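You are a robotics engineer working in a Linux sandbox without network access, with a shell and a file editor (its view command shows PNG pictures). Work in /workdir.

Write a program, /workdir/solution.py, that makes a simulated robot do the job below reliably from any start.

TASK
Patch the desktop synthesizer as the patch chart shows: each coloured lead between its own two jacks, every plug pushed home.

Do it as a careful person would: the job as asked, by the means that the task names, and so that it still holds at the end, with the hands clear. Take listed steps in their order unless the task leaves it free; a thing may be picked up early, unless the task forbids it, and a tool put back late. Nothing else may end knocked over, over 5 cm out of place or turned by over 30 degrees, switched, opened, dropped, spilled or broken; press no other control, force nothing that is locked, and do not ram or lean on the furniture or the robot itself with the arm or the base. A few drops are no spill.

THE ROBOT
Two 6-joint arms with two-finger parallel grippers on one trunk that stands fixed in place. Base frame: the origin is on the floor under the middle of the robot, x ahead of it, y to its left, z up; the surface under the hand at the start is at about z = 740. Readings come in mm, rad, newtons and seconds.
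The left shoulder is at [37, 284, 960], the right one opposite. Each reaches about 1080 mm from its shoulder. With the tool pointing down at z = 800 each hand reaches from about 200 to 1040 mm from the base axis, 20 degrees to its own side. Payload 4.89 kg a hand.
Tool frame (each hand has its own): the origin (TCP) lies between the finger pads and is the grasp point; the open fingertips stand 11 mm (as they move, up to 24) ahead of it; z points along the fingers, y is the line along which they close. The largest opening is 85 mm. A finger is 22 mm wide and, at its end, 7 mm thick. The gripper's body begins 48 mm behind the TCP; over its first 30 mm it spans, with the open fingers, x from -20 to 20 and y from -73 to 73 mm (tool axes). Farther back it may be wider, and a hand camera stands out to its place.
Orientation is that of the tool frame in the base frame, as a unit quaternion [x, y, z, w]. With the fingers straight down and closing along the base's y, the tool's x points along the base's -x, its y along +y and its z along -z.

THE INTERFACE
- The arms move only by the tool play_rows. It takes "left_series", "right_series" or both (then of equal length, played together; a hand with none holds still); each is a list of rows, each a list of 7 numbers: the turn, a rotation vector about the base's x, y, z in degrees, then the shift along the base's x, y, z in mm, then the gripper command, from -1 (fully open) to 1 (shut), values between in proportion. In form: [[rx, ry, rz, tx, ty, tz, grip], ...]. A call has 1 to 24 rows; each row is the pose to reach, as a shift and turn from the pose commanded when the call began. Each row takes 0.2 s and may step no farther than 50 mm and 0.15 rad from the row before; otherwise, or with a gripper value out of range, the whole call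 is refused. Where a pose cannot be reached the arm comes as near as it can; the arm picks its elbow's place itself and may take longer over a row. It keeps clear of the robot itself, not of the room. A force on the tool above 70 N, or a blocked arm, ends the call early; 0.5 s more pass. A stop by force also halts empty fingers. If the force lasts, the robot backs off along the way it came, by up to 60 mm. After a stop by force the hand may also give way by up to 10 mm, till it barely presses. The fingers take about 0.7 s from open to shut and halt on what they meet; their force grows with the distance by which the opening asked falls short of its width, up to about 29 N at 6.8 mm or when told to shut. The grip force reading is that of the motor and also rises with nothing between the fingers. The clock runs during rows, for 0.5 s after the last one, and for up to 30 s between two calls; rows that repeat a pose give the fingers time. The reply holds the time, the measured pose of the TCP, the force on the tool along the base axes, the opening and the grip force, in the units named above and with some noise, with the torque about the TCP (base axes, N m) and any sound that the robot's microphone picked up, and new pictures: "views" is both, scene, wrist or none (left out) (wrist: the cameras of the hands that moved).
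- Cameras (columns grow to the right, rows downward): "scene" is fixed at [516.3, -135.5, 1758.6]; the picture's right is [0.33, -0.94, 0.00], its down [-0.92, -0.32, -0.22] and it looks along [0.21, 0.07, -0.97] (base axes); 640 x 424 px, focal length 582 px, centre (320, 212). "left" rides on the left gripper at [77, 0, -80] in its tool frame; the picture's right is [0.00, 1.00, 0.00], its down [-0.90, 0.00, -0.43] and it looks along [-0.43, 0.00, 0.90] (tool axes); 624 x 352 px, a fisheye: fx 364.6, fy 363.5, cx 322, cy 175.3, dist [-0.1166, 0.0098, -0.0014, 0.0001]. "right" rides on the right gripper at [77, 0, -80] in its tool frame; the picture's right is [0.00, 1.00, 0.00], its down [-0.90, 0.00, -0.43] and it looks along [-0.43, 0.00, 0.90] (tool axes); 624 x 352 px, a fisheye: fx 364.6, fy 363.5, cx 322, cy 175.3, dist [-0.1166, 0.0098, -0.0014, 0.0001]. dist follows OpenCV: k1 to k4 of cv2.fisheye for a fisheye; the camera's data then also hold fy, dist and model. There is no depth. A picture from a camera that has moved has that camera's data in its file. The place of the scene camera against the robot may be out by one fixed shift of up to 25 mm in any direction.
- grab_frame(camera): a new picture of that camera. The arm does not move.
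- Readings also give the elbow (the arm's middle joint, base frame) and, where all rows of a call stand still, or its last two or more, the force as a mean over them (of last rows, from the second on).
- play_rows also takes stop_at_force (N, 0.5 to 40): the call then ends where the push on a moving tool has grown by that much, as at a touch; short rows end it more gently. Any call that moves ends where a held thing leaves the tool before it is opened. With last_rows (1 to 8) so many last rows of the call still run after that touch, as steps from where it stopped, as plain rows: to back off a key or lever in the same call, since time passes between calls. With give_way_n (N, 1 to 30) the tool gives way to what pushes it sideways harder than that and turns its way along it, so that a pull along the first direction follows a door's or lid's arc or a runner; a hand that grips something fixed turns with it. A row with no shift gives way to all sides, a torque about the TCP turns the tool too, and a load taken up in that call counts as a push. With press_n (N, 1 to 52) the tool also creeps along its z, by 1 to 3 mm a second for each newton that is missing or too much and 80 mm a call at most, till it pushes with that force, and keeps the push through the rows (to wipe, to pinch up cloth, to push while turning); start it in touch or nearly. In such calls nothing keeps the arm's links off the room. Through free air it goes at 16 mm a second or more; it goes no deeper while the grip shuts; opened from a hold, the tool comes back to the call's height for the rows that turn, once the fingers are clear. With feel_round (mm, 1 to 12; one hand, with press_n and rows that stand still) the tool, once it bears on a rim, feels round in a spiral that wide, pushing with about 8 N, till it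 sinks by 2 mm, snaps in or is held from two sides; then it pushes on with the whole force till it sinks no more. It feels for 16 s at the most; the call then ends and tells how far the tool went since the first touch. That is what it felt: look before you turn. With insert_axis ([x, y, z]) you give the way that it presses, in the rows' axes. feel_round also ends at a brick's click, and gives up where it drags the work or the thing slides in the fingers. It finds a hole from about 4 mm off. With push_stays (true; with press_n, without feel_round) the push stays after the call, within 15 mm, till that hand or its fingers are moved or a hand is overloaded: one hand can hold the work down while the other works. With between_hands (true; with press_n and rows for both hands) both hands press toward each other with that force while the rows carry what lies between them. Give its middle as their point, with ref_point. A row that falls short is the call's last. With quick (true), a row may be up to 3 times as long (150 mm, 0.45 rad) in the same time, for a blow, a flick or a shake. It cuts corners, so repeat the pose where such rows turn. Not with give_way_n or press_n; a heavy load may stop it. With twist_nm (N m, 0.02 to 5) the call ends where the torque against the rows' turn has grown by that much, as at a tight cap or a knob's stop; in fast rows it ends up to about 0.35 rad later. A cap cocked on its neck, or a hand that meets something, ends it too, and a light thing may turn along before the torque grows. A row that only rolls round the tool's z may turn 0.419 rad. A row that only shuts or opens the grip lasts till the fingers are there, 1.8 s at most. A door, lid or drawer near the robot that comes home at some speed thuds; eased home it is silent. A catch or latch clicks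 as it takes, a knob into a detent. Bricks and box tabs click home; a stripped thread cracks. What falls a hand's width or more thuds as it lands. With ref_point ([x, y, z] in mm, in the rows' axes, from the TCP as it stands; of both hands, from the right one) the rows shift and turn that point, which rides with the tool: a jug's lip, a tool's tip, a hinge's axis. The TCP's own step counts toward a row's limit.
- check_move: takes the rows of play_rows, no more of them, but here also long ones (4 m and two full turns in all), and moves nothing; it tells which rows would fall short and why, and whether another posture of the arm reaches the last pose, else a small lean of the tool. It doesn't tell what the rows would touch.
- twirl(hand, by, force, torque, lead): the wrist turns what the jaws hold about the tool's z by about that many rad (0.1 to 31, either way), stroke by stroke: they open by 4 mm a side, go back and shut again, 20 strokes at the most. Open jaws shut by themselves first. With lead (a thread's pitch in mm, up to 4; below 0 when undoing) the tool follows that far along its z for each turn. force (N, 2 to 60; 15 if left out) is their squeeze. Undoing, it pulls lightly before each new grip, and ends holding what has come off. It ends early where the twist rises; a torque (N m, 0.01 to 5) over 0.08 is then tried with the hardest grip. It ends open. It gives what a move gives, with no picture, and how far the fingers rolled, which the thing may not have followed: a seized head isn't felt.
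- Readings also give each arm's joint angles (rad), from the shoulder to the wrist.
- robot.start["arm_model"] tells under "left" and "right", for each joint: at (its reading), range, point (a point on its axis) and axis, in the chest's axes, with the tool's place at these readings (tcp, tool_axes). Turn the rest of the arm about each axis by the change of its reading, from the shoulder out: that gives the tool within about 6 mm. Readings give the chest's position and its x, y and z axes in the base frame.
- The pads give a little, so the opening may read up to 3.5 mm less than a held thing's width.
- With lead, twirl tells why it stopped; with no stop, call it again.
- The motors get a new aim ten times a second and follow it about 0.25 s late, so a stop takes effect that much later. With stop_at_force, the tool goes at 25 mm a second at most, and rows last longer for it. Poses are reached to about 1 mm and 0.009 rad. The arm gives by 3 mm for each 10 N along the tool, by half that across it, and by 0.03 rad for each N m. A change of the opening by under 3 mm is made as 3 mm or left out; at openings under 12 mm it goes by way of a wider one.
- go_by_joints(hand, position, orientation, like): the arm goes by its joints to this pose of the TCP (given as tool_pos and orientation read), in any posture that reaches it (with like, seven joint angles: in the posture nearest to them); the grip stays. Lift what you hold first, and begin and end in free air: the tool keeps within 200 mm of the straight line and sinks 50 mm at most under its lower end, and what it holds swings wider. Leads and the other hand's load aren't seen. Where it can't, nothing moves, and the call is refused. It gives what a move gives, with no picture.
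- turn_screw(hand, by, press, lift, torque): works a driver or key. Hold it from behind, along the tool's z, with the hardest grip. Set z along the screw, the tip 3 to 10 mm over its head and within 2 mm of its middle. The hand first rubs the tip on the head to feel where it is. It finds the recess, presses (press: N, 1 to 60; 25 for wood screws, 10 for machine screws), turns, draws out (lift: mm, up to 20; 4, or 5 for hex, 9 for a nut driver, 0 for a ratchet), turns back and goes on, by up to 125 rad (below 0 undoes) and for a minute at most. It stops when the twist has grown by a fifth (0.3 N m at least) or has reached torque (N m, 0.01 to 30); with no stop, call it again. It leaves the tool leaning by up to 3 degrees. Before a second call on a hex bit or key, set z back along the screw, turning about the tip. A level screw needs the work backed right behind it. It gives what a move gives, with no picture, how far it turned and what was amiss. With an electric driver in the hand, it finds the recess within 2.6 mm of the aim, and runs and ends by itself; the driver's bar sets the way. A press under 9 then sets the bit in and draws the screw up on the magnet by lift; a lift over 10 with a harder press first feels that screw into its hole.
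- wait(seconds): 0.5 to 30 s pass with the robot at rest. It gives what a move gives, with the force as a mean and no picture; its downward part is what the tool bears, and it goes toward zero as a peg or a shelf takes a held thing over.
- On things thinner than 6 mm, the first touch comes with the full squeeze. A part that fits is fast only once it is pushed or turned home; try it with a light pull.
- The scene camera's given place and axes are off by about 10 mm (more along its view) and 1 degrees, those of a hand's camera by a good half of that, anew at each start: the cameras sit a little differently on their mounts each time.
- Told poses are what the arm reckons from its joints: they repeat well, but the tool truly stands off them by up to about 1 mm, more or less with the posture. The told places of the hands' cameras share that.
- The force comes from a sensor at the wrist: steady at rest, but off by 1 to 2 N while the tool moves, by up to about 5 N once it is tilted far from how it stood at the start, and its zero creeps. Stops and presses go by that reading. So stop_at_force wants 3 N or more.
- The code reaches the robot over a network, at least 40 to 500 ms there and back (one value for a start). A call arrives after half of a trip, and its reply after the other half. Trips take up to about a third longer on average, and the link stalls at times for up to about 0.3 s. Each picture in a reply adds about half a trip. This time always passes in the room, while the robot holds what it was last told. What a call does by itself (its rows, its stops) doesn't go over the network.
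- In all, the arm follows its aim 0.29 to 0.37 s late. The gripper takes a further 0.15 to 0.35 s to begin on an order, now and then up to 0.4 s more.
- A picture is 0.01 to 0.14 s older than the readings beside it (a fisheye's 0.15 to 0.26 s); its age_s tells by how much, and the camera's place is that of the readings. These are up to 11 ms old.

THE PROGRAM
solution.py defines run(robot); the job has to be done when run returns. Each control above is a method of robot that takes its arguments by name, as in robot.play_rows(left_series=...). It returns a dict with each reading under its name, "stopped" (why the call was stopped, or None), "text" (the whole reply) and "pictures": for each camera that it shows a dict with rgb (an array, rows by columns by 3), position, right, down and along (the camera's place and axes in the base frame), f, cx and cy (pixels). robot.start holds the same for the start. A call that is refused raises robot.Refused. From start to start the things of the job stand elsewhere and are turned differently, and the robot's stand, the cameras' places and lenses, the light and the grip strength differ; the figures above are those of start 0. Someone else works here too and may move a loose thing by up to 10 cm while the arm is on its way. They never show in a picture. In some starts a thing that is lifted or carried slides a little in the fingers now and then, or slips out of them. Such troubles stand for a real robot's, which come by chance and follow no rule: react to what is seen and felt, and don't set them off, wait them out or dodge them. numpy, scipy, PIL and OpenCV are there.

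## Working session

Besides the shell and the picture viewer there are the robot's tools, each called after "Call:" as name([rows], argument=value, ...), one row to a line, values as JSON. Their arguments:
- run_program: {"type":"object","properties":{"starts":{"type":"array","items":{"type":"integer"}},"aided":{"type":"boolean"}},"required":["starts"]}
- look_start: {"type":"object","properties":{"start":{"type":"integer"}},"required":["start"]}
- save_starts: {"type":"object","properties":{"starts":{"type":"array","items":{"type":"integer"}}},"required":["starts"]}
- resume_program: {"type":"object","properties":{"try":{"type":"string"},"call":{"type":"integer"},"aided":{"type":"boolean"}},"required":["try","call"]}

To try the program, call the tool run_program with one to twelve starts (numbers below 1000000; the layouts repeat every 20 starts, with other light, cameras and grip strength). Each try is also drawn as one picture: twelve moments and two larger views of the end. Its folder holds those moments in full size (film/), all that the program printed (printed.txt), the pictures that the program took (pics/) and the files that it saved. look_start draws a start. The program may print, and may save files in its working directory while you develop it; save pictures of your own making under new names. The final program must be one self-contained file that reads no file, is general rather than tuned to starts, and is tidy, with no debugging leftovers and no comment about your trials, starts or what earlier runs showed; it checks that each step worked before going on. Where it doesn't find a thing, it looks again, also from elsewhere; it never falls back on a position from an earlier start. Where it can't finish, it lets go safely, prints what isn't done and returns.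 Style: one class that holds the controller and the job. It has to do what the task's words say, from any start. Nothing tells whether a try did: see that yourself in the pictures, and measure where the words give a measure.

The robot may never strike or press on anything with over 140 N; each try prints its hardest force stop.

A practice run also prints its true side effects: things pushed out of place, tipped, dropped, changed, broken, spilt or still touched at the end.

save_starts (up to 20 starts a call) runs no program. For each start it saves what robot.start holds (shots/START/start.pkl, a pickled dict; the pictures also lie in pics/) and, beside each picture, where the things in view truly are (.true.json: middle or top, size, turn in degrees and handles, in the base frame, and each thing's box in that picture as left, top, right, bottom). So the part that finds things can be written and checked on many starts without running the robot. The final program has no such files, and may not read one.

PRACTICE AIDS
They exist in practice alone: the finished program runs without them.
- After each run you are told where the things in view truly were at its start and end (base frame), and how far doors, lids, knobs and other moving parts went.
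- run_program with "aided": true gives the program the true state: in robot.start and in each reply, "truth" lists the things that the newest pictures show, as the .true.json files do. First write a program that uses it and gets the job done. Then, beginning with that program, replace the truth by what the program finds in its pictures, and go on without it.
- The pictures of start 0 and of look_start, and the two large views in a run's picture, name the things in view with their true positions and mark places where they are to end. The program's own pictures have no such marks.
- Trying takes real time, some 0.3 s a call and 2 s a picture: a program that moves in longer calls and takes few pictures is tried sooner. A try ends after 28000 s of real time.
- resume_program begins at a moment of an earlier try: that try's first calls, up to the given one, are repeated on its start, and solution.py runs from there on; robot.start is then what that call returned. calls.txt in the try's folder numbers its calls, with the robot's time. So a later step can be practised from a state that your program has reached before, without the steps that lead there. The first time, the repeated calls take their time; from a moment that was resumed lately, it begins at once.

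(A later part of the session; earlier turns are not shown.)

Call:
run_program(starts=[34,36,38,39,41,43,48,49,45,57], aided=true)

```text
start 34: the program ran to its end; ended at 1073 s after 373 calls; force stops 0; side effects: none; picture: runs/018_start34/film.png
truly, at the start (base frame, mm): red synth lead middle [831.0, -348.0, 743.0]; red mini plug middle [737.0, -273.0, 746.0], turned 61.0 degrees; red mini plug middle [718.0, -308.0, 746.0], turned 61.0 degrees; blue synth lead middle [847.0, 207.0, 742.0]; blue mini plug middle [727.0, 214.0, 746.0], turned 96.0 degrees; blue mini plug middle [731.0, 175.0, 746.0], turned 96.0 degrees; yellow synth lead middle [681.0, -320.0, 742.0]; yellow mini plug middle [564.0, -297.0, 746.0], turned 88.0 degrees; yellow mini plug middle [563.0, -337.0, 746.0], turned 88.0 degrees; green synth lead middle [719.0, 149.0, 746.0]; green mini plug middle [624.0, 209.0, 746.0], turned 55.0 degrees; green mini plug middle [601.0, 177.0, 746.0], turned 55.0 degrees; white synth lead middle [731.0, 331.0, 742.0]; white mini plug middle [613.0, 350.0, 746.0], turned 90.0 degrees; white mini plug middle [613.0, 310.0, 746.0], turned 90.0 degrees; valve middle [631.0, 470.0, 791.0], turned -90.0 degrees
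truly, at the end (base frame, mm): red synth lead middle [710.0, 7.0, 829.0]; red mini plug middle [646.0, 66.0, 800.0], turned -26.0 degrees; red mini plug middle [653.0, 24.0, 800.0], turned 95.0 degrees; blue synth lead middle [700.0, 12.0, 844.0]; blue mini plug middle [599.0, 58.0, 800.0], turned 24.0 degrees; blue mini plug middle [666.0, -59.0, 800.0], turned 74.0 degrees; yellow synth lead middle [691.0, -8.0, 850.0]; yellow mini plug middle [605.0, 17.0, 800.0], turned 15.0 degrees; yellow mini plug middle [673.0, -99.0, 803.0], turned 100.0 degrees; green synth lead middle [701.0, -89.0, 811.0]; green mini plug middle [679.0, -142.0, 800.0], turned 110.0 degrees; green mini plug middle [625.0, -108.0, 800.0], turned 112.0 degrees; white synth lead middle [694.0, -95.0, 856.0]; white mini plug middle [632.0, -149.0, 800.0], turned 29.0 degrees; white mini plug middle [619.0, -66.0, 800.0], turned 99.0 degrees; valve middle [561.0, 470.0, 791.0], turned -90.0 degrees
All leads are patched.
clock 1073.0 real 2072

start 36: the program ran to its end; ended at 1520 s after 530 calls; force stops 0; side effects: none; picture: runs/018_start36/film.png
truly, at the start (base frame, mm): red synth lead middle [831.0, -340.0, 742.0]; red mini plug middle [715.0, -310.0, 746.0], turned 85.0 degrees; red mini plug middle [712.0, -350.0, 746.0], turned 85.0 degrees; blue synth lead middle [816.0, 273.0, 744.0]; blue mini plug middle [706.0, 224.0, 746.0], turned 124.0 degrees; blue mini plug middle [729.0, 191.0, 746.0], turned 124.0 degrees; yellow synth lead middle [736.0, -369.0, 742.0]; yellow mini plug middle [616.0, -352.0, 746.0], turned 118.0 degrees; yellow mini plug middle [635.0, -387.0, 746.0], turned 118.0 degrees; green synth lead middle [846.0, 116.0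, 742.0]; green mini plug middle [747.0, 129.0, 746.0], turned 82.0 degrees; green mini plug middle [742.0, 89.0, 746.0], turned 82.0 degrees; white synth lead middle [758.0, 237.0, 742.0]; white mini plug middle [642.0, 211.0, 746.0], turned 112.0 degrees; white mini plug middle [657.0, 174.0, 746.0], turned 112.0 degrees; valve middle [681.0, 420.0, 791.0], turned -90.0 degrees
truly, at the end (base frame, mm): red synth lead middle [750.0, -30.0, 817.0]; red mini plug middle [744.0, 22.0, 800.0], turned -23.0 degrees; red mini plug middle [740.0, -20.0, 800.0], turned 88.0 degrees; blue synth lead middle [774.0, -28.0, 819.0]; blue mini plug middle [732.0, -104.0, 800.0], turned -21.0 degrees; blue mini plug middle [696.0, 26.0, 800.0], turned -95.0 degrees; yellow synth lead middle [675.0, -115.0, 807.0]; yellow mini plug middle [728.0, -146.0, 800.0], turned 79.0 degrees; yellow mini plug middle [692.0, -16.0, 800.0], turned 96.0 degrees; green synth lead middle [766.0, -150.0, 816.0]; green mini plug middle [724.0, -188.0, 800.0], turned 22.0 degrees; green mini plug middle [680.0, -141.0, 800.0], turned -85.0 degrees; white synth lead middle [751.0, -142.0, 842.0]; white mini plug middle [676.0, -183.0, 800.0], turned 94.0 degrees; white mini plug middle [684.0, -99.0, 800.0], turned 89.0 degrees; valve middle [611.0, 420.0, 791.0], turned -90.0 degrees
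a move fell short (stopped in row 2 (right hand): 
a move fell short (stopped in row 5 (right hand): 
there is no free place for the green plug
there is no free place for the green plug
All leads are patched.
clock 1520.1 real 2883

start 38: the program ran to its end; ended at 1377 s after 487 calls; force stops 0; side effects: none; picture: runs/018_start38/film.png
truly, at the start (base frame, mm): red synth lead middle [848.0, -305.0, 742.0]; red mini plug middle [729.0, -288.0, 746.0], turned 91.0 degrees; red mini plug middle [730.0, -328.0, 746.0], turned 91.0 degrees; blue synth lead middle [937.0, 218.0, 743.0]; blue mini plug middle [817.0, 215.0, 746.0], turned 101.0 degrees; blue mini plug middle [826.0, 177.0, 746.0], turned 102.0 degrees; yellow synth lead middle [940.0, -427.0, 742.0]; yellow mini plug middle [835.0, -370.0, 746.0], turned 71.0 degrees; yellow mini plug middle [822.0, -408.0, 746.0], turned 71.0 degrees; green synth lead middle [857.0, 178.0, 744.0]; green mini plug middle [738.0, 163.0, 746.0], turned 103.0 degrees; green mini plug middle [750.0, 126.0, 746.0], turned 107.0 degrees; white synth lead middle [788.0, 187.0, 742.0]; white mini plug middle [687.0, 250.0, 746.0], turned 69.0 degrees; white mini plug middle [671.0, 213.0, 746.0], turned 67.0 degrees; valve middle [661.0, 420.0, 791.0], turned -90.0 degrees
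truly, at the end (base frame, mm): red synth lead middle [870.0, -39.0, 823.0]; red mini plug middle [819.0, 30.0, 801.0], turned -72.0 degrees; red mini plug middle [817.0, -12.0, 800.0], turned 89.0 degrees; blue synth lead middle [855.0, -6.0, 830.0]; blue mini plug middle [812.0, -96.0, 800.0], turned 66.0 degrees; blue mini plug middle [771.0, 32.0, 800.0], turned -116.0 degrees; yellow synth lead middle [845.0, -52.0, 848.0]; yellow mini plug middle [769.0, -10.0, 800.0], turned -19.0 degrees; yellow mini plug middle [809.0, -138.0, 800.0], turned 88.0 degrees; green synth lead middle [763.0, -119.0, 804.0]; green mini plug middle [807.0, -180.0, 800.0], turned 93.0 degrees; green mini plug middle [761.0, -135.0, 800.0], turned -103.0 degrees; white synth lead middle [826.0, -146.0, 842.0]; white mini plug middle [764.0, -93.0, 800.0], turned 84.0 degrees; white mini plug middle [759.0, -177.0, 800.0], turned -61.0 degrees; brass thumb nut middle [676.0, 597.0, 905.0], turned -90.0 degrees
the green plug didn't go into its jack
a move fell short (None)
there is no free place for the blue plug
the fingers didn't close on the blue plug alone
All leads are patched.
clock 1377.5 real 2685

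start 39: the program ran to its end; ended at 1174 s after 394 calls; force stops 0; side effects: none; picture: runs/018_start39/film.png
truly, at the start (base frame, mm): red synth lead middle [854.0, -320.0, 742.0]; red mini plug middle [734.0, -315.0, 746.0], turned 97.0 degrees; red mini plug middle [740.0, -355.0, 746.0], turned 97.0 degrees; blue synth lead middle [826.0, 214.0, 742.0]; blue mini plug middle [707.0, 224.0, 746.0], turned 95.0 degrees; blue mini plug middle [710.0, 184.0, 746.0], turned 95.0 degrees; yellow synth lead middle [844.0, -411.0, 742.0]; yellow mini plug middle [726.0, -388.0, 746.0], turned 89.0 degrees; yellow mini plug middle [725.0, -428.0, 746.0], turned 89.0 degrees; green synth lead middle [858.0, 127.0, 742.0]; green mini plug middle [740.0, 145.0, 746.0], turned 91.0 degrees; green mini plug middle [741.0, 105.0, 746.0], turned 91.0 degrees; white synth lead middle [861.0, 283.0, 742.0]; white mini plug middle [743.0, 305.0, 746.0], turned 89.0 degrees; white mini plug middle [742.0, 265.0, 746.0], turned 89.0 degrees; desktop synthesizer middle [799.0, -95.0, 772.0], turned -104.0 degrees
truly, at the end (base frame, mm): red synth lead middle [844.0, -50.0, 822.0]; red mini plug middle [818.0, 30.0, 800.0], turned -71.0 degrees; red mini plug middle [808.0, -11.0, 800.0], turned 74.0 degrees; blue synth lead middle [848.0, -20.0, 829.0]; blue mini plug middle [788.0, -92.0, 800.0], turned 50.0 degrees; blue mini plug middle [771.0, 41.0, 800.0], turned -107.0 degrees; yellow synth lead middle [760.0, -115.0, 815.0]; yellow mini plug middle [761.0, 1.0, 800.0], turned -32.0 degrees; yellow mini plug middle [778.0, -133.0, 800.0], turned 74.0 degrees; green synth lead middle [816.0, -123.0, 813.0]; green mini plug middle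 [768.0, -174.0, 800.0], turned 78.0 degrees; green mini plug middle [731.0, -122.0, 800.0], turned 63.0 degrees; white synth lead middle [796.0, -142.0, 837.0]; white mini plug middle [741.0, -81.0, 800.0], turned 78.0 degrees; white mini plug middle [722.0, -162.0, 802.0], turned -110.0 degrees; valve middle [661.0, 420.0, 791.0], turned -90.0 degrees
All leads are patched.
clock 1173.4 real 2120

start 41: the program ran to its end; ended at 1031 s after 353 calls; force stops 0; side effects: none; picture: runs/018_start41/film.png
truly, at the start (base frame, mm): red synth lead middle [826.0, -224.0, 742.0]; red mini plug middle [710.0, -209.0, 746.0], turned 97.0 degrees; red mini plug middle [715.0, -249.0, 746.0], turned 97.0 degrees; blue synth lead middle [872.0, 270.0, 743.0]; blue mini plug middle [765.0, 319.0, 746.0], turned 71.0 degrees; blue mini plug middle [751.0, 281.0, 746.0], turned 71.0 degrees; yellow synth lead middle [777.0, -332.0, 742.0]; yellow mini plug middle [665.0, -290.0, 746.0], turned 79.0 degrees; yellow mini plug middle [658.0, -330.0, 746.0], turned 79.0 degrees; green synth lead middle [847.0, 210.0, 742.0]; green mini plug middle [761.0, 218.0, 746.0], turned 106.0 degrees; green mini plug middle [772.0, 180.0, 746.0], turned 106.0 degrees; white synth lead middle [855.0, 375.0, 742.0]; white mini plug middle [741.0, 412.0, 746.0], turned 82.0 degrees; white mini plug middle [735.0, 372.0, 746.0], turned 82.0 degrees; valve middle [611.0, 520.0, 791.0], turned -90.0 degrees
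truly, at the end (base frame, mm): red synth lead middle [789.0, 41.0, 822.0]; red mini plug middle [739.0, 107.0, 800.0], turned -37.0 degrees; red mini plug middle [739.0, 65.0, 800.0], turned 94.0 degrees; blue synth lead middle [783.0, 61.0, 837.0]; blue mini plug middle [691.0, 107.0, 800.0], turned 8.0 degrees; blue mini plug middle [739.0, -19.0, 800.0], turned 57.0 degrees; yellow synth lead middle [725.0, -28.0, 834.0]; yellow mini plug middle [739.0, -61.0, 800.0], turned 88.0 degrees; yellow mini plug middle [691.0, 65.0, 800.0], turned -87.0 degrees; green synth lead middle [698.0, -91.0, 820.0]; green mini plug middle [739.0, -103.0, 800.0], turned 91.0 degrees; green mini plug middle [691.0, -61.0, 800.0], turned 83.0 degrees; white synth lead middle [762.0, -59.0, 841.0]; white mini plug middle [691.0, -103.0, 800.0], turned 81.0 degrees; white mini plug middle [691.0, -19.0, 800.0], turned 91.0 degrees; valve middle [611.0, 520.0, 791.0], turned -90.0 degrees
All leads are patched.
clock 1030.4 real 2082

start 43: the program ran to its end; ended at 1104 s after 385 calls; force stops 0; side effects: none; picture: runs/018_start43/film.png
truly, at the start (base frame, mm): red synth lead middle [795.0, -324.0, 743.0]; red mini plug middle [676.0, -300.0, 746.0], turned 109.0 degrees; red mini plug middle [689.0, -338.0, 746.0], turned 109.0 degrees; blue synth lead middle [699.0, 180.0, 747.0]; blue mini plug middle [590.0, 226.0, 746.0], turned 76.0 degrees; blue mini plug middle [580.0, 188.0, 746.0], turned 75.0 degrees; yellow synth lead middle [716.0, -296.0, 742.0]; yellow mini plug middle [599.0, -319.0, 746.0], turned 111.0 degrees; yellow mini plug middle [613.0, -357.0, 746.0], turned 111.0 degrees; green synth lead middle [808.0, 207.0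, 743.0]; green mini plug middle [698.0, 162.0, 746.0], turned 124.0 degrees; green mini plug middle [718.0, 127.0, 746.0], turned 116.0 degrees; white synth lead middle [793.0, 210.0, 745.0]; white mini plug middle [680.0, 247.0, 746.0], turned 86.0 degrees; white mini plug middle [672.0, 207.0, 746.0], turned 81.0 degrees; valve middle [561.0, 420.0, 791.0], turned -90.0 degrees
truly, at the end (base frame, mm): red synth lead middle [716.0, -23.0, 827.0]; red mini plug middle [661.0, 40.0, 800.0], turned -80.0 degrees; red mini plug middle [664.0, -1.0, 800.0], turned 100.0 degrees; blue synth lead middle [714.0, -6.0, 837.0]; blue mini plug middle [613.0, 37.0, 800.0], turned 65.0 degrees; blue mini plug middle [670.0, -85.0, 800.0], turned 79.0 degrees; yellow synth lead middle [632.0, -89.0, 811.0]; yellow mini plug middle [674.0, -127.0, 800.0], turned 87.0 degrees; yellow mini plug middle [616.0, -5.0, 800.0], turned -73.0 degrees; green synth lead middle [691.0, -98.0, 819.0]; green mini plug middle [677.0, -169.0, 800.0], turned 100.0 degrees; green mini plug middle [626.0, -131.0, 800.0], turned 87.0 degrees; white synth lead middle [686.0, -143.0, 835.0]; white mini plug middle [623.0, -89.0, 800.0], turned 97.0 degrees; white mini plug middle [629.0, -173.0, 800.0], turned -84.0 degrees; valve middle [561.0, 420.0, 791.0], turned -90.0 degrees
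the fingers met something beside the yellow plug
All leads are patched.
clock 1103.6 real 2156

start 48: the program ran to its end; ended at 1145 s after 413 calls; force stops 0; side effects: none; picture: runs/018_start48/film.png
truly, at the start (base frame, mm): red synth lead middle [779.0, -326.0, 742.0]; red mini plug middle [661.0, -308.0, 746.0], turned 91.0 degrees; red mini plug middle [661.0, -348.0, 746.0], turned 91.0 degrees; blue synth lead middle [907.0, 150.0, 742.0]; blue mini plug middle [789.0, 169.0, 746.0], turned 90.0 degrees; blue mini plug middle [789.0, 129.0, 746.0], turned 90.0 degrees; yellow synth lead middle [923.0, -377.0, 742.0]; yellow mini plug middle [803.0, -372.0, 746.0], turned 97.0 degrees; yellow mini plug middle [808.0, -412.0, 746.0], turned 97.0 degrees; green synth lead middle [772.0, 91.0, 742.0]; green mini plug middle [659.0, 130.0, 746.0], turned 80.0 degrees; green mini plug middle [652.0, 91.0, 746.0], turned 80.0 degrees; white synth lead middle [810.0, 193.0, 742.0]; white mini plug middle [706.0, 227.0, 746.0], turned 63.0 degrees; white mini plug middle [688.0, 191.0, 746.0], turned 63.0 degrees; valve middle [661.0, 420.0, 791.0], turned -90.0 degrees
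truly, at the end (base frame, mm): red synth lead middle [860.0, 3.0, 824.0]; red mini plug middle [788.0, 30.0, 800.0], turned -48.0 degrees; red mini plug middle [794.0, -11.0, 800.0], turned 104.0 degrees; blue synth lead middle [830.0, 4.0, 829.0]; blue mini plug middle [806.0, -95.0, 800.0], turned 80.0 degrees; blue mini plug middle [740.0, 23.0, 800.0], turned -99.0 degrees; yellow synth lead middle [792.0, -121.0, 814.0]; yellow mini plug middle [746.0, -18.0, 800.0], turned -15.0 degrees; yellow mini plug middle [812.0, -136.0, 800.0], turned 100.0 degrees; green synth lead middle [786.0, -222.0, 804.0]; green mini plug middle [818.0, -178.0, 800.0], turned 92.0 degrees; green mini plug middle [764.0, -143.0, 800.0], turned 82.0 degrees; white synth lead middle [834.0, -137.0, 836.0]; white mini plug middle [771.0, -185.0, 800.0], turned 122.0 degrees; white mini plug middle [759.0, -102.0, 800.0], turned 99.0 degrees; valve middle [661.0, 420.0, 791.0], turned -90.0 degrees
All leads are patched.
clock 1145.2 real 2199

start 49: the program ran to its end; ended at 1002 s after 356 calls; force stops 0; side effects: none; picture: runs/018_start49/film.png
truly, at the start (base frame, mm): red synth lead middle [716.0, -159.0, 742.0]; red mini plug middle [596.0, -152.0, 746.0], turned 96.0 degrees; red mini plug middle [601.0, -191.0, 746.0], turned 96.0 degrees; blue synth lead middle [728.0, 345.0, 743.0]; blue mini plug middle [610.0, 327.0, 746.0], turned 109.0 degrees; blue mini plug middle [623.0, 289.0, 746.0], turned 109.0 degrees; yellow synth lead middle [711.0, -287.0, 742.0]; yellow mini plug middle [596.0, -256.0, 746.0], turned 85.0 degrees; yellow mini plug middle [592.0, -296.0, 746.0], turned 85.0 degrees; green synth lead middle [790.0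, 192.0, 742.0]; green mini plug middle [693.0, 263.0, 746.0], turned 63.0 degrees; green mini plug middle [675.0, 227.0, 746.0], turned 63.0 degrees; white synth lead middle [819.0, 348.0, 743.0]; white mini plug middle [704.0, 380.0, 746.0], turned 83.0 degrees; white mini plug middle [700.0, 340.0, 746.0], turned 84.0 degrees; valve middle [611.0, 520.0, 791.0], turned -90.0 degrees
truly, at the end (base frame, mm): red synth lead middle [851.0, 103.0, 843.0]; red mini plug middle [781.0, 136.0, 800.0], turned 93.0 degrees; red mini plug middle [779.0, 94.0, 800.0], turned 88.0 degrees; blue synth lead middle [780.0, 66.0, 869.0]; blue mini plug middle [733.0, 139.0, 800.0], turned 73.0 degrees; blue mini plug middle [774.0, 10.0, 800.0], turned 64.0 degrees; yellow synth lead middle [778.0, -5.0, 826.0]; yellow mini plug middle [731.0, 97.0, 800.0], turned -78.0 degrees; yellow mini plug middle [771.0, -32.0, 800.0], turned 97.0 degrees; green synth lead middle [815.0, -42.0, 809.0]; green mini plug middle [769.0, -74.0, 800.0], turned 86.0 degrees; green mini plug middle [724.0, -29.0, 800.0], turned 82.0 degrees; white synth lead middle [744.0, 17.0, 871.0]; white mini plug middle [721.0, -71.0, 800.0], turned 69.0 degrees; white mini plug middle [726.0, 13.0, 800.0], turned 5.0 degrees; valve middle [611.0, 520.0, 791.0], turned -90.0 degrees
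All leads are patched.
clock 1001.9 real 1920

start 45: the program ran to its end; ended at 1288 s after 438 calls; force stops 0; side effects: none; picture: runs/018_start45/film.png
truly, at the start (base frame, mm): red synth lead middle [893.0, -365.0, 742.0]; red mini plug middle [783.0, -356.0, 746.0], turned 117.0 degrees; red mini plug middle [801.0, -391.0, 746.0], turned 117.0 degrees; blue synth lead middle [938.0, 130.0, 742.0]; blue mini plug middle [827.0, 175.0, 746.0], turned 77.0 degrees; blue mini plug middle [818.0, 134.0, 746.0], turned 79.0 degrees; yellow synth lead middle [775.0, -406.0, 742.0]; yellow mini plug middle [657.0, -391.0, 746.0], turned 123.0 degrees; yellow mini plug middle [679.0, -424.0, 746.0], turned 123.0 degrees; green synth lead middle [795.0, 160.0, 742.0]; green mini plug middle [681.0, 122.0, 746.0], turned 118.0 degrees; green mini plug middle [700.0, 87.0, 746.0], turned 118.0 degrees; white synth lead middle [903.0, 255.0, 742.0]; white mini plug middle [784.0, 261.0, 746.0], turned 96.0 degrees; white mini plug middle [788.0, 222.0, 746.0], turned 96.0 degrees; valve middle [661.0, 370.0, 791.0], turned -90.0 degrees
truly, at the end (base frame, mm): red synth lead middle [838.0, -51.0, 839.0]; red mini plug middle [777.0, -22.0, 800.0], turned -112.0 degrees; red mini plug middle [779.0, -64.0, 800.0], turned 97.0 degrees; blue synth lead middle [813.0, -62.0, 870.0]; blue mini plug middle [783.0, -148.0, 800.0], turned 65.0 degrees; blue mini plug middle [729.0, -25.0, 800.0], turned -108.0 degrees; yellow synth lead middle [772.0, -169.0, 824.0]; yellow mini plug middle [731.0, -67.0, 800.0], turned -82.0 degrees; yellow mini plug middle [785.0, -190.0, 800.0], turned 90.0 degrees; green synth lead middle [805.0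, -265.0, 809.0]; green mini plug middle [787.0, -232.0, 800.0], turned -17.0 degrees; green mini plug middle [737.0, -193.0, 800.0], turned -12.0 degrees; white synth lead middle [806.0, -186.0, 835.0]; white mini plug middle [739.0, -235.0, 800.0], turned 138.0 degrees; white mini plug middle [735.0, -151.0, 800.0], turned 94.0 degrees; valve cage middle [676.0, 625.0, 857.0], turned -90.0 degrees
a move fell short (None)
a move fell short (stopped in row 1 (left hand): t
a move fell short (stopped in row 1 (left hand): t
a move fell short (None)
All leads are patched.
clock 1287.5 real 2367

start 57: the program ran to its end; ended at 1091 s after 400 calls; force stops 0; side effects: none; picture: runs/018_start57/film.png
truly, at the start (base frame, mm): red synth lead middle [664.0, -130.0, 742.0]; red mini plug middle [547.0, -102.0, 746.0], turned 87.0 degrees; red mini plug middle [545.0, -142.0, 746.0], turned 87.0 degrees; blue synth lead middle [803.0, 338.0, 742.0]; blue mini plug middle [683.0, 331.0, 746.0], turned 103.0 degrees; blue mini plug middle [692.0, 292.0, 746.0], turned 103.0 degrees; yellow synth lead middle [814.0, -289.0, 742.0]; yellow mini plug middle [695.0, -280.0, 746.0], turned 95.0 degrees; yellow mini plug middle [698.0, -320.0, 746.0], turned 95.0 degrees; green synth lead middle [823.0, 243.0, 742.0]; green mini plug middle [704.0, 244.0, 746.0], turned 98.0 degrees; green mini plug middle [710.0, 205.0, 746.0], turned 99.0 degrees; white synth lead middle [701.0, 355.0, 742.0]; white mini plug middle [599.0, 329.0, 746.0], turned 91.0 degrees; white mini plug middle [599.0, 289.0, 746.0], turned 91.0 degrees; valve middle [631.0, 520.0, 791.0], turned -90.0 degrees
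truly, at the end (base frame, mm): red synth lead middle [776.0, 24.0, 810.0]; red mini plug middle [710.0, 33.0, 800.0], turned 82.0 degrees; red mini plug middle [715.0, 75.0, 800.0], turned 92.0 degrees; blue synth lead middle [755.0, 20.0, 836.0]; blue mini plug middle [667.0, 80.0, 800.0], turned 5.0 degrees; blue mini plug middle [700.0, -50.0, 800.0], turned 53.0 degrees; yellow synth lead middle [737.0, -12.0, 845.0]; yellow mini plug middle [662.0, 39.0, 800.0], turned 51.0 degrees; yellow mini plug middle [695.0, -92.0, 800.0], turned 83.0 degrees; green synth lead middle [731.0, -81.0, 809.0]; green mini plug middle [690.0, -134.0, 800.0], turned 79.0 degrees; green mini plug middle [647.0, -86.0, 800.0], turned 130.0 degrees; white synth lead middle [622.0, -88.0, 798.0]; white mini plug middle [652.0, -45.0, 800.0], turned 82.0 degrees; white mini plug middle [642.0, -128.0, 800.0], turned -91.0 degrees; valve middle [561.0, 520.0, 791.0], turned -90.0 degrees
All leads are patched.
clock 1090.5 real 2115
```

```bash
cd /workdir && cat p0_head.py
```

```text
"""Patch the desktop synthesizer as its chart shows. Lengths are in mm, forces in N, angles in degrees."""
from itertools import product
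from types import SimpleNamespace

import cv2
import numpy as np
from scipy.optimize import least_squares, minimize
from scipy.spatial.transform import Rotation

HANDS = ("left", "right")
SIDE, OTHER = {"left": 1.0, "right": -1.0}, {"left": "right", "right": "left"}
UP, LEVEL = np.array([0.0, 0.0, 1.0]), np.array([1.0, 1.0, 0.0])
TOOL_DOWN = np.diag([-1.0, 1.0, -1.0])
CAMERA_AT = np.array([77.0, 0.0, -80.0])
CAMERA_AXES = Rotation.from_euler("YZ", [-25.5, 90], degrees=True).as_matrix()
WIDE, NARROW, TIGHT, SHUT = 85.0, 24.0, 18.5, 0.0
FINGER_TIP, FINGER_HALF = 24.3, 11.0

TABLE = 740.0
SYNTH_HALF = np.array([90.0, 162.0, 25.0])
JACKS = list(product(range(7), range(2)))
JACK_AT = np.array([[-12.0 - 48.0 * row, 42.0 * (3 - column), 0.0] for column, row in JACKS])
CHART_LEAN = 30.0
CHART_DOTS = np.array([[0.0, 55.4 * (3 - column), 203.5 - 63.5 * row] for column, row in JACKS])
FEET, FOOT_RADIUS = np.array([[x, y, -50.0] for x in (-65, 65) for y in (-125, 125)]), 11.0
DESK_HALF, DESK_DEPTH = 490.0, 352.0  # how far the desk reaches beside and before the chart

COLOURS = ("red", "blue", "yellow", "green", "white")
PIN, BODY, BOOT, PLUG_RADIUS = 14.0, 24.0, 10.0, 5.9
LOOP = 205.0  # how far a lead that is folded in two reaches behind its plugs
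SPAN = 340.0  # how far apart a lead's plugs may be held
TETHER = 250.0  # how far a loose plug may lie from the jack that the lead's other end goes to
HANG = 345.0  # how far a lead hangs below the plug by which it is held
PECKS = [(0, 0)] + [(x * way, y) for x, y in ((1.4, 0), (2.8, 0), (0.7, 1.3), (0.7, -1.3), (4.2, 0), (2.1, 1.3), (2.1, -1.3),
                                              (5.6, 0)) for way in (-1, 1)]
SLANTS_TO_PLUG, SLANTS_TO_MOVE = (50, 45, 55, 60, 39, 33, 27), (10, 0, 20, -10, 30, -20, 40, 50, 60)


# Geometry

def unit(v):
    v = np.asarray(v, float)
    return v / np.maximum(length(v)[..., None], 1e-9)


def length(v):
    return np.linalg.norm(v, axis=-1)


def turn(axes, *degrees):
    angles = np.stack(np.broadcast_arrays(*degrees), -1)
    matrices = Rotation.from_euler(axes, angles.reshape(-1, len(axes)), degrees=True).as_matrix()
    return matrices.reshape(angles.shape[:-1] + (3, 3))


def from_rotvec(v):
    return Rotation.from_rotvec(v).as_matrix()


def rotvec(matrix):
    return Rotation.from_matrix(matrix).as_rotvec()


def ramp(value, zero, one):
    return np.clip((value - zero) / (one - zero), 0, 1)


def circle(count):
    around = np.arange(count) * 2 * np.pi / count
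    return np.stack([np.cos(around), np.sin(around), 0 * around], 1)


def sphere(count):
    z = np.linspace(-1, 1, count)
    around = np.arange(count) * np.pi * (3 - np.sqrt(5))
    return np.stack([np.sqrt(1 - z * z) * np.cos(around), np.sqrt(1 - z * z) * np.sin(around), z], 1)


def plane_points(origin, axes, half_x, half_y, step):
    """A raster of points on the plane through origin that the first two axes span."""
    a, b = np.meshgrid(np.arange(-half_x, half_x + step / 2, step),
                       np.arange(-half_y, half_y + step / 2, step), indexing="ij")
    return origin + a[..., None] * axes[:, 0] + b[..., None] * axes[:, 1]


def box(origin, axes, low, high):
    low, high = np.array(low, float), np.array(high, float)
    return origin + axes @ (low + high) / 2, axes, (high - low) / 2


def box_distance(boxes, points):
    """Signed distance from each point to the nearest box."""
    nearest = np.full(points.shape[:-1], np.inf)
    for centre, axes, half in boxes:
        beyond = abs((points - centre) @ axes) - half
        nearest = np.minimum(nearest, length(np.maximum(beyond, 0)) + np.minimum(beyond.max(-1), 0))
    return nearest


# The hand and the arm

def hand_shape(opening):
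    """Spheres (x, y, z, radius in the tool frame) that cover the finger pads, and the rest of the hand."""
    half = opening / 2
    tip = FINGER_TIP - 13.3 * ramp(opening, 11, WIDE) ** 2
    pads = [(x, side * (half + y), tip - z, 0) for x in (-FINGER_HALF, FINGER_HALF) for side in (-1, 1)
            for y, z in ((0, 0), (7, 0), (0, 9), (7, 6), (13, 9))]
    rest = [(x, side * (half + y), tip - z, 3) for x in (-10, 10) for side in (-1, 1)
            for y in (2, 12) for z in (20, 29, 38)]
    rest += [(x, side * y, z, 9) for x in (-11, 11) for side in (-1, 1) for z in np.arange(-24, -100, -10.0)
             for y in np.linspace(half + 6, np.interp(z, [-70, -24], [58 + half / 5, half + 21]), 4)]
    rest += [(0, 0, z, 41) for z in (-95, -120, -145, -170)] + [(0, 0, z, 54) for z in (-205, -242)]
    rest += [(83, 0, -98, 21), (60, 0, -110, 14)]
    rest += [(-46, y, z, 12) for y in (-11, 11) for z in (-94, -113)]
    return np.array(pads, float), np.array(rest, float)


def arm_posture(shoulder, side, tcp, axes):
    """For tool poses: the arm's azimuth and three wrist angles, its stretch, and points along the wrist."""
    wrist = tcp - 242 * axes[..., 2]
    out = wrist - shoulder
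    azimuth = np.degrees(np.arctan2(out[:, 1], out[:, 0]) + side * np.arcsin(np.minimum(133.3 / length(out[:, :2]), 1)))
    plane = turn("z", azimuth)
    angles = Rotation.from_matrix(plane.transpose(0, 2, 1) @ axes @ TOOL_DOWN).as_euler("YXZ", degrees=True)
    bend = wrist - 99.7 * turn("ZY", azimuth, angles[:, 0])[..., 0]
    forearm = bend + side * 133.3 * plane[..., 1]
    links = np.stack([(wrist + bend) / 2, bend, (bend + forearm) / 2, forearm,
                      forearm + 90 * unit(shoulder - forearm)], 1)
    return np.column_stack([azimuth, angles]), length(forearm - shoulder), links


def gaze(eye, target, yaw):
    """Tool pose that puts the hand camera at eye, looking at target, the hand facing yaw."""
    along = unit(target - eye)
    right = turn("z", yaw)[:, 1]
    right = unit(right - along * (right @ along))
    axes = np.array([right, np.cross(along, right), along]).T @ CAMERA_AXES.T
    return eye - axes @ CAMERA_AT, axes


def hold_on_plug(slant, depth, back=2.0):
    """A plug's shoulder and pin direction in the tool frame, for fingers that slant toward its pin.

    The pads' leading corner reaches depth past the plug's axis; the other stays back behind its shoulder.
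    """
    pin, across = turn("y", -slant)[:, [0, 2]].T
    along = np.array([FINGER_HALF, 0, FINGER_TIP]) @ pin + back
    beside = np.array([-FINGER_HALF, 0, FINGER_TIP]) @ across - depth
    return SimpleNamespace(shoulder=along * pin + beside * across, pin=pin)


def tool_pose(hold, shoulder, pin, side):
    """The tool pose that brings a held plug to shoulder and pin, with the fingers closing along side."""
    there, here = (np.array([p, s, np.cross(p, s)]).T for p, s in ((pin, side), (hold.pin, [0, 1, 0])))
    axes = there @ here.T
    return shoulder - axes @ hold.shoulder, axes


# Cameras

def make_view(picture):
    """A picture with its camera's told pose and lens."""
    u, _, vt = np.linalg.svd(np.array([picture["right"], picture["down"], picture["along"]], float).T)
    return SimpleNamespace(
        rgb=picture["rgb"], pos=np.array(picture["position"], float), axes=u @ vt,
        focal=np.array([picture["f"], picture.get("fy", picture["f"])]),
        centre=np.array([picture["cx"], picture["cy"]]),
        dist=picture["dist"] if picture.get("model") == "fisheye" else None)


def remounted(view, mount):
    """The view with its camera shifted and turned on its mount."""
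    return SimpleNamespace(**{**vars(view), "pos": view.pos + view.axes @ mount[:3],
                              "axes": view.axes @ from_rotvec(np.radians(mount[3:]))})


def project(view, points):
    local = (points - view.pos) @ view.axes
    radius = np.maximum(np.hypot(local[..., 0], local[..., 1]), 1e-9)
    angle = np.minimum(np.arctan2(radius, local[..., 2]), 1.4)
    spread = np.tan(angle) if view.dist is None else angle * np.polyval([*view.dist[::-1], 1], angle ** 2)
    return local[..., :2] * (spread / radius)[..., None] * view.focal + view.centre


def sample(image, pixels, outside=0):
    flat = pixels.astype(np.float32).reshape(-1, 2)
    grid = np.resize(flat, (len(flat) // 1024 + 1, 1024, 2))
    values = cv2.remap(image, grid, None, cv2.INTER_LINEAR, borderValue=(outside,) * 4)
    return values.reshape((-1,) + image.shape[2:])[:len(flat)].reshape(pixels.shape[:-1] + image.shape[2:])


def peaks(response, points, window, least):
    """Local maxima of a raster, placed to a fraction of its step."""
    top = (response >= cv2.dilate(response, np.ones((window, window), np.uint8))) & (response > least)
    top[[0, -1]] = top[:, [0, -1]] = False
    i, j = np.nonzero(top)
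    found = points[i, j]
    for di, dj in ((1, 0), (0, 1)):
        before, at, after = response[i - di, j - dj], response[i, j], response[i + di, j + dj]
        shift = (before - after) / (2 * (before + after - 2 * at) - 1e-9)
        found = found + shift[:, None] * (points[di, dj] - points[0, 0])
    return found


def disc(radius):
    return cv2.getStructuringElement(cv2.MORPH_ELLIPSE, (2 * int(radius) + 1,) * 2)


# The synthesizer: its pose is [x, y, z of the panel, yaw]

def jack_points(synth):
    return synth[:3] + JACK_AT @ turn("z", synth[3]).T


def wall_distance(synth, points):
    """How far points lie outside the synthesizer as seen from above; below zero inside."""
    return box_distance([(synth[:3], turn("z", synth[3]), SYNTH_HALF * [1, 1, 100])], points)


def loop_distance(plugs, points):
    """How far points lie from the middle line of a lead that is folded in two."""
    start, pin = np.mean([plug.middle for plug in plugs], axis=0), unit(sum(plug.pin for plug in plugs))
    behind = np.clip((start - points) @ pin, 0, LOOP - 20)
    return length((points - start + behind[..., None] * pin) * LEVEL)


def find_rings(view, points, step, least):
    """The middles of bright jack rings on a raster of points."""
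    grey = sample(np.log(view.rgb.mean(2, dtype=np.float32) + 10), project(view, points), 3.5)
    radius = np.hypot(*np.meshgrid(*[np.arange(-int(11 / step), int(11 / step) + 1) * step] * 2))
    ring = (ramp(radius, 8 + step / 2, 8 - step / 2) * ramp(radius, 2.2 - step / 2, 2.2 + step / 2)).astype(np.float32)
    ring -= ring.mean()
    mean = cv2.blur(grey, ring.shape)
    spread = np.sqrt(np.maximum(cv2.blur(grey * grey, ring.shape) - mean * mean, 0.01))
    response = cv2.filter2D(grey, -1, ring) / (spread * ring.std() * ring.size)
    return peaks(response, points, 2 * int(7.5 / step) + 1, least)


def find_synth(view, around, reach):
    """Search a view for the grid of jacks; gives how many jacks support it, and the pose."""
    rings = find_rings(view, plane_points(around, np.eye(3), *reach, 1.5), 1.5, 0.7)
    grey = view.rgb.mean(2, dtype=np.float32)
    best = (0, None)
    gaps = rings[:, None] - rings[None]
    for a, b in zip(*np.nonzero(abs(length(gaps) - 42) < 3)):
        yaw = np.degrees(np.arctan2(-gaps[a, b, 0], gaps[a, b, 1]))
        for offset in JACK_AT if abs(yaw) < 60 else ():
            synth = np.append(rings[a] - turn("z", yaw) @ offset, yaw)
            for _ in range(2):
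                distance = length(jack_points(synth)[:, None] - rings)
                hit = distance.min(1) < 7
                if hit.sum() < 4:
                    break
                model, seen = JACK_AT[hit] @ [1, 1j, 0], rings[distance.argmin(1)[hit]] @ [1, 1j, 0]
                spin = np.angle(np.vdot(model - model.mean(), seen - seen.mean()))
                middle = seen.mean() - model.mean() * np.exp(1j * spin)
                synth = np.array([middle.real, middle.imag, around[2], np.degrees(spin)])
            else:
                # The bright name strip behind the far row, and the dark panel before it, fix row and column.
                strip, panel = (sample(grey, project(view, jack_points(synth)[::2] + turn("z", synth[3]) @ [x, y, 0]))
                                for x, y in ((33, 15), (16, 12)))
                support = hit.sum() + 0.5 * np.sum(strip > 1.5 * panel + 5)
                if support > best[0]:
                    best = (support, synth)
    return best


def jack_sightings(view, synth, within=17, least=0.82):
    """Indices and pixels of the jacks that a view shows near where they are expected."""
    axes = turn("z", synth[3])
    rings = find_rings(view, plane_points(synth[:3] + axes @ [-36, 0, 0], axes, 54, 156, 0.5), 0.5, least)
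    if not len(rings):
        return np.zeros(0, int), np.zeros((0, 2))
    distance = length(jack_points(synth)[:, None] - rings)
    index = np.flatnonzero(distance.min(1) < within)
    return index, project(view, rings[distance.argmin(1)[index]])


def follow_synth(view, synth, index, pixels):
    """The synthesizer's pose, slid and turned on the desk to suit some sighted jacks."""
    def moved(x):
        return synth + [x[0], x[1], 0, x[2]]

    def misfit(x):
        return np.append(project(view, jack_points(moved(x))[index]) - pixels, x * [0.05, 0.05, 0.2])

    return moved(least_squares(misfit, np.zeros(3), loss="soft_l1", f_scale=1.5).x)


def calibrate(views, synth):
    """The camera's true seat on the hand, and the synthesizer's pose, from several views of its jacks."""
    mount = np.zeros(6)
    for _ in range(2):
        seen = [(view, *jack_sightings(remounted(view, mount), synth)) for view in views]

        def misfit(x):
            jacks = jack_points(x[6:])
            errors = [(project(remounted(view, x[:6]), jacks[index]) - pixels).ravel() for view, index, pixels in seen]
            return np.concatenate(errors + [x[:3] / 30, x[3:6] / 3, [3 * (x[8] - TABLE - 2 * SYNTH_HALF[2])]])

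        fit = least_squares(misfit, np.concatenate([mount, synth]), loss="soft_l1", f_scale=0.3)
        mount, synth = fit.x[:6], fit.x[6:]
    columns = {JACKS[jack][0] for _, index, _ in seen for jack in index}
    good = len(columns) == 7 and sum(len(index) >= 4 for _, index, _ in seen) >= 3 and np.median(abs(fit.fun)) < 0.5
    return mount, synth, good


def finger_offset(view, tcp, axes):
    """How far along the tool's y the middle between the fingers appears to lie, by their mirrored edges."""
    across, shifts, out = np.arange(-20, 20.01, 0.1), np.arange(-2.5, 2.51, 0.05), np.arange(3, 15, 0.1)
    flank = tcp + np.stack(np.broadcast_arrays(FINGER_HALF, across, np.arange(-5.0, 22)[:, None]), -1) @ axes.T
    image = cv2.GaussianBlur(sample(np.log(view.rgb.astype(np.float32) + 12), project(view, flank)), (0, 0), 2, sigmaY=0.1)
    edges = np.sqrt(np.median(length(np.gradient(image, axis=1)), axis=0))
    match = [np.corrcoef(np.interp(y - out, across, edges), np.interp(y + out, across, edges))[0, 1] for y in shifts]
    return shifts[np.argmax(match)] if max(match) > 0.6 else 0.0


def colour_cast(views, synth):
    """What white looks like to a camera, taken from the jack rings."""
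    rims = jack_points(synth)[:, None] + 5.2 * circle(12)
    colours = np.concatenate([sample(view.rgb, project(view, rims)).reshape(-1, 3) for view in views])
    colours = colours[(colours.max(1) < 250) & (colours.max(1) > 110)].astype(np.float32)
    return np.median(colours / colours[:, :1], axis=0)


# Colours and the chart: its pose is [x, y of the card's lower edge, yaw]

def shades(view):
    """Per pixel: the balanced red, green and blue, and how warm and how lime the hue is."""
    balanced = cv2.GaussianBlur(view.rgb.astype(np.float32), (0, 0), 0.6) / view.cast
    r, g, b = np.moveaxis(balanced / np.percentile(balanced[..., 0], 85), 2, 0)
    total = r + g + b + 0.1
    return r, g, b, (r - g) / total, (g - b) / total


def likeness(view, colour):
    """Per pixel, how much it has a lead's colour."""
    r, g, b, warm, lime = shades(view)
    if colour == "white":
        like = ramp(abs(warm) + abs(lime), 0.18, 0.06) * ramp(b, 0.36, 0.56)
    elif colour == "red":
        like = ramp(warm - 1.2 * abs(lime), 0.02, 0.2)
    elif colour == "blue":
        like = ramp(-lime - 0.3 * warm, 0.02, 0.16) * ramp(b - r, 0.05, 0.16)
    elif colour == "green":
        like = ramp(np.minimum(-warm, 1.5 * lime), -0.02, 0.14)
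    else:
        like = ramp(lime - 0.7 * abs(warm), 0.11, 0.19)
    return (like * ramp(r + g + b, 0.1, 0.3)).astype(np.float32)


def paleness(view):
    """Per pixel, how much paler it is than the desk round it; NaN in glare and where all is pale."""
    balanced = np.minimum(cv2.GaussianBlur(view.rgb.astype(np.float32), (0, 0), 0.6) / view.cast, 255) + 4
    tint = np.log(balanced.max(2) / balanced.min(2))
    around = cv2.medianBlur(np.clip(tint * 150, 0, 255).astype(np.uint8), 2 * int(22 * view.scale) + 1) / 150
    pale = ramp((around - tint) / np.maximum(around - 0.1, 0.1), 0.12, 0.45)
    pale *= ramp(balanced[..., 2] / np.percentile(balanced[..., 0], 85), 0.1, 0.2)
    # The blurred edge of a blue or green lead on the wood looks pale, too.
    pale *= 1 - cv2.dilate(ramp(np.maximum(likeness(view, "blue"), likeness(view, "green")), 0.2, 0.6), disc(2))
    glare = cv2.morphologyEx(((pale > 0.3) | (around < 0.25)).astype(np.uint8), cv2.MORPH_OPEN, disc(14 * view.scale))
    return np.where((around < 0.25) | (glare > 0), np.nan, pale).astype(np.float32)


def open_desk(view, colour):
    """Per pixel, 1 where it shows the wooden desk or the lead of that colour."""
    r, _, _, warm, lime = shades(view)
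    wood = (r > 0.3) & (warm > 0.03) & (warm < 0.25) & (lime > 0.04) & (likeness(view, "yellow") < 0.5)
    own = cv2.dilate((likeness(view, colour) > 0.5).astype(np.uint8), disc(2)) > 0
    return ((wood | own) & (view.fingers == 0)).astype(np.float32)


def chart_frame(chart):
    return np.array([chart[0], chart[1], TABLE + 54]), turn("ZY", chart[2], CHART_LEAN)


def read_chart(view, synth):
    """The chart's pose and, for each colour, the two jacks that it marks; None where that isn't plain."""
    bright = np.log(cv2.GaussianBlur(view.rgb.max(2).astype(np.float32), (0, 0), 1) + 10)
    rim = CHART_DOTS[:, None] + circle(6)[:, [2, 0, 1]] * np.array([6.5, 14])[:, None, None, None]

    def contrast(chart, shifts=np.zeros((1, 3))):
        origin, axes = chart_frame(chart)
        levels = sample(bright, project(view, origin + rim @ axes.T + shifts[:, None, None, None]), 4)
        return np.clip(np.mean(levels[:, 0] - levels[:, 1], -1), -0.2, 0.6).mean(-1)

    shifts = plane_points(np.zeros(3), np.eye(3), 120, 160, 5).reshape(-1, 3)
    guesses = [np.array([synth[0] + 180, synth[1], yaw]) for yaw in (-10, -5, 0, 5, 10)]
    scores = np.array([contrast(guess, shifts) for guess in guesses])
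    best, shift = np.unravel_index(scores.argmax(), scores.shape)
    start = guesses[best] + shifts[shift]
    chart = minimize(lambda x: -contrast(x)[0], start, method="Nelder-Mead",
                     options={"initial_simplex": start + np.vstack([np.zeros(3), 3 * np.eye(3)]), "maxfev": 150}).x
    origin, axes = chart_frame(chart)
    dots = CHART_DOTS[:, None] + circle(6)[:, [2, 0, 1]] * np.array([1.5, 6])[:, None, None, None]
    patch = {}
    for colour in COLOURS:
        fill = sample(likeness(view, colour), project(view, origin + dots @ axes.T)).mean(-1).min(0)
        first, second, third = np.argsort(-fill)[:3]
        if fill[second] < 0.5 or fill[third] > 0.7 * fill[second]:
            return None
        patch[colour] = sorted([int(first), int(second)])
    return (chart, patch) if len(set(sum(patch.values(), []))) == 2 * len(COLOURS) else None


# Plugs: a sight is a view and its likeness to one colour, NaN where the view can't tell

def plug_at(shoulder, pin, **more):
    return SimpleNamespace(shoulder=shoulder, pin=pin, middle=shoulder - BODY / 2 * pin, **more)


def credit(plugs):
    """How plainly the first of some plugs was seen."""
    return plugs[0].credit if plugs else 0


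def outline_match(sights, shoulders, pins, step):
    """Seen coverage, expected coverage and weights round plug poses: each is poses by sights by samples."""
    s, t = (a.ravel() for a in np.meshgrid(np.arange(-44, PIN + 12, step * 1.3), np.arange(-10, 10.1, step)))
    results = []
    for view, like in sights:
        ray = unit(shoulders - 15 * pins - view.pos)
        cosine = np.sum(ray * pins, -1, keepdims=True)
        sine = np.sqrt(np.maximum(1 - cosine ** 2, 0.04))
        points = shoulders[:, None] + s[:, None] * pins[:, None] + t[:, None] * unit(np.cross(pins, ray))[:, None]
        cap = np.sqrt(np.maximum(PLUG_RADIUS ** 2 - t ** 2, 0)) * abs(cosine)
        body = np.minimum(PLUG_RADIUS - abs(t), (BODY / 2 - abs(s + BODY / 2)) * sine + cap)
        tail = np.minimum(np.interp(s, [-BODY - BOOT - 1, -BODY - BOOT, -BODY], [1.8, 2.4, 3.6]) - abs(t), -s - 12)
        seen = sample(like, project(view, points), np.nan)
        metal = (s > 0) & (s < PIN + 2) & (abs(t) < 2.5) & (body < 0)
        weight = np.isfinite(seen) * sine * np.interp(s, [-44, -34, 6, 10], [0.2, 1, 1, 0.5]) * ~metal
        results.append((np.nan_to_num(seen), ramp(np.maximum(body, tail), -0.6 * step, 0.6 * step), weight))
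    return np.moveaxis(np.array(results), 0, 2)


def overlap(seen, expected, weight):
    common, either = (np.sum(join(seen, expected) * weight, (-2, -1)) for join in (np.minimum, np.maximum))
    return common / (either + 0.01 * seen.shape[-1])


def fit_outline(sights, pose, steps, prior):
    """Fit the parameters of pose(x), which gives shoulder and pin, to a plug's outlines."""
    def misfit(x):
        shoulder, pin = pose(x)
        seen, expected, weight = outline_match(sights, shoulder[None], pin[None], 1.0)
        return np.concatenate([((seen - expected) * np.sqrt(weight)).ravel(), prior(x)])

    def slopes(x):
        return np.array([(misfit(x + d) - misfit(x - d)) / (2 * d.max()) for d in np.diag(steps)]).T

    shoulder, pin = pose(least_squares(misfit, np.zeros(len(steps)), slopes, x_scale=steps, max_nfev=20, xtol=1e-3).x)
    match = outline_match(sights, shoulder[None], pin[None], 1.0)
    return plug_at(shoulder, pin, score=overlap(*match)[0], scores=overlap(*match[:, :, :, None])[0])


def fit_plug(sights, shoulder, pin, floor):
    """Refine a loose plug's pose; it is taken to lie flat on the floor where that fits about as well."""
    middle = shoulder - BODY / 2 * pin

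    def free(x):
        direction = unit(pin + x[3:])
        return middle + x[:3] + BODY / 2 * direction, direction

    def flat(x):
        direction = turn("z", x[2]) @ unit(pin * LEVEL)
        return np.array([middle[0] + x[0], middle[1] + x[1], floor + PLUG_RADIUS]) + BODY / 2 * direction, direction

    plug = fit_outline(sights, free, [0.4] * 3 + [0.02] * 3, lambda x: [*0.02 * x[:3], x[3:] @ pin])
    middle, pin = plug.middle, plug.pin
    if middle[2] < floor + PLUG_RADIUS + 4 and abs(pin[2]) < 0.25:
        lying = fit_outline(sights, flat, [0.4, 0.4, 1], lambda x: 0.02 * x)
        lying.free = plug  # dev
        if lying.score > plug.score - 0.035 or middle[2] < floor + PLUG_RADIUS + 2.4 * (abs(pin[2]) < 0.08):
            return lying
    return plug


def orient_plug(sights, middle, floor):
    """The plug pose about a point that fits the sights best."""
    pins = np.tile(np.vstack([sphere(200), circle(36)]), (3, 1))
    shoulders = middle + pins * np.repeat([8, 12, 16], len(pins) // 3)[:, None]
    lowest = shoulders[:, 2] + np.minimum(PIN * pins[:, 2], -(BODY + BOOT) * pins[:, 2])
    score = overlap(*outline_match(sights, shoulders, pins, 2.0))
    score -= 0.04 * np.maximum(floor - lowest, 0) + 0.05 * abs(pins[:, 2])
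    first = score.argmax()
    second = np.where(pins @ pins[first] < 0, score, -1).argmax()
    return max((fit_plug(sights, shoulders[i], pins[i], floor) for i in (first, second)), key=lambda plug: plug.score)


def thick_spots(sights, around, reach, allowed):
    """Points where the sights agree on something as thick as a plug, the likeliest first."""
    points = plane_points(np.array([*around[:2], TABLE + PLUG_RADIUS]), np.eye(3), *reach, 1.5)
    offsets = np.vstack([np.zeros(3), 3.5 * sphere(12)])
    rise = np.arange(0, 130, 2.0)
    found = []
    for view, like in sights:
        flat = np.nan_to_num(sample(like, project(view, points), np.nan))
        blobs = cv2.GaussianBlur(flat, (0, 0), 2.8) - 0.7 * cv2.GaussianBlur(flat, (0, 0), 9)
        for blob in peaks(blobs, points, 11, 0.28):
            line = blob + rise[:, None] * (view.pos - blob) / (view.pos - blob)[2]
            fill = np.array([sample(other, project(eye, line[:, None] + offsets), np.nan).mean(1) for eye, other in sights])
            support = (np.where(np.isnan(fill), 0, fill - 0.45).sum(0) + 0.15 * (rise == 0)) * allowed(line)
            if support.max() > 0.3:
                found.append((support.max(), line[support.argmax()]))
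    spots = []
    for _, point in sorted(found, key=lambda item: -item[0]):
        if all(length(point - other) > 13 for other in spots):
            spots.append(point)
    return spots
```

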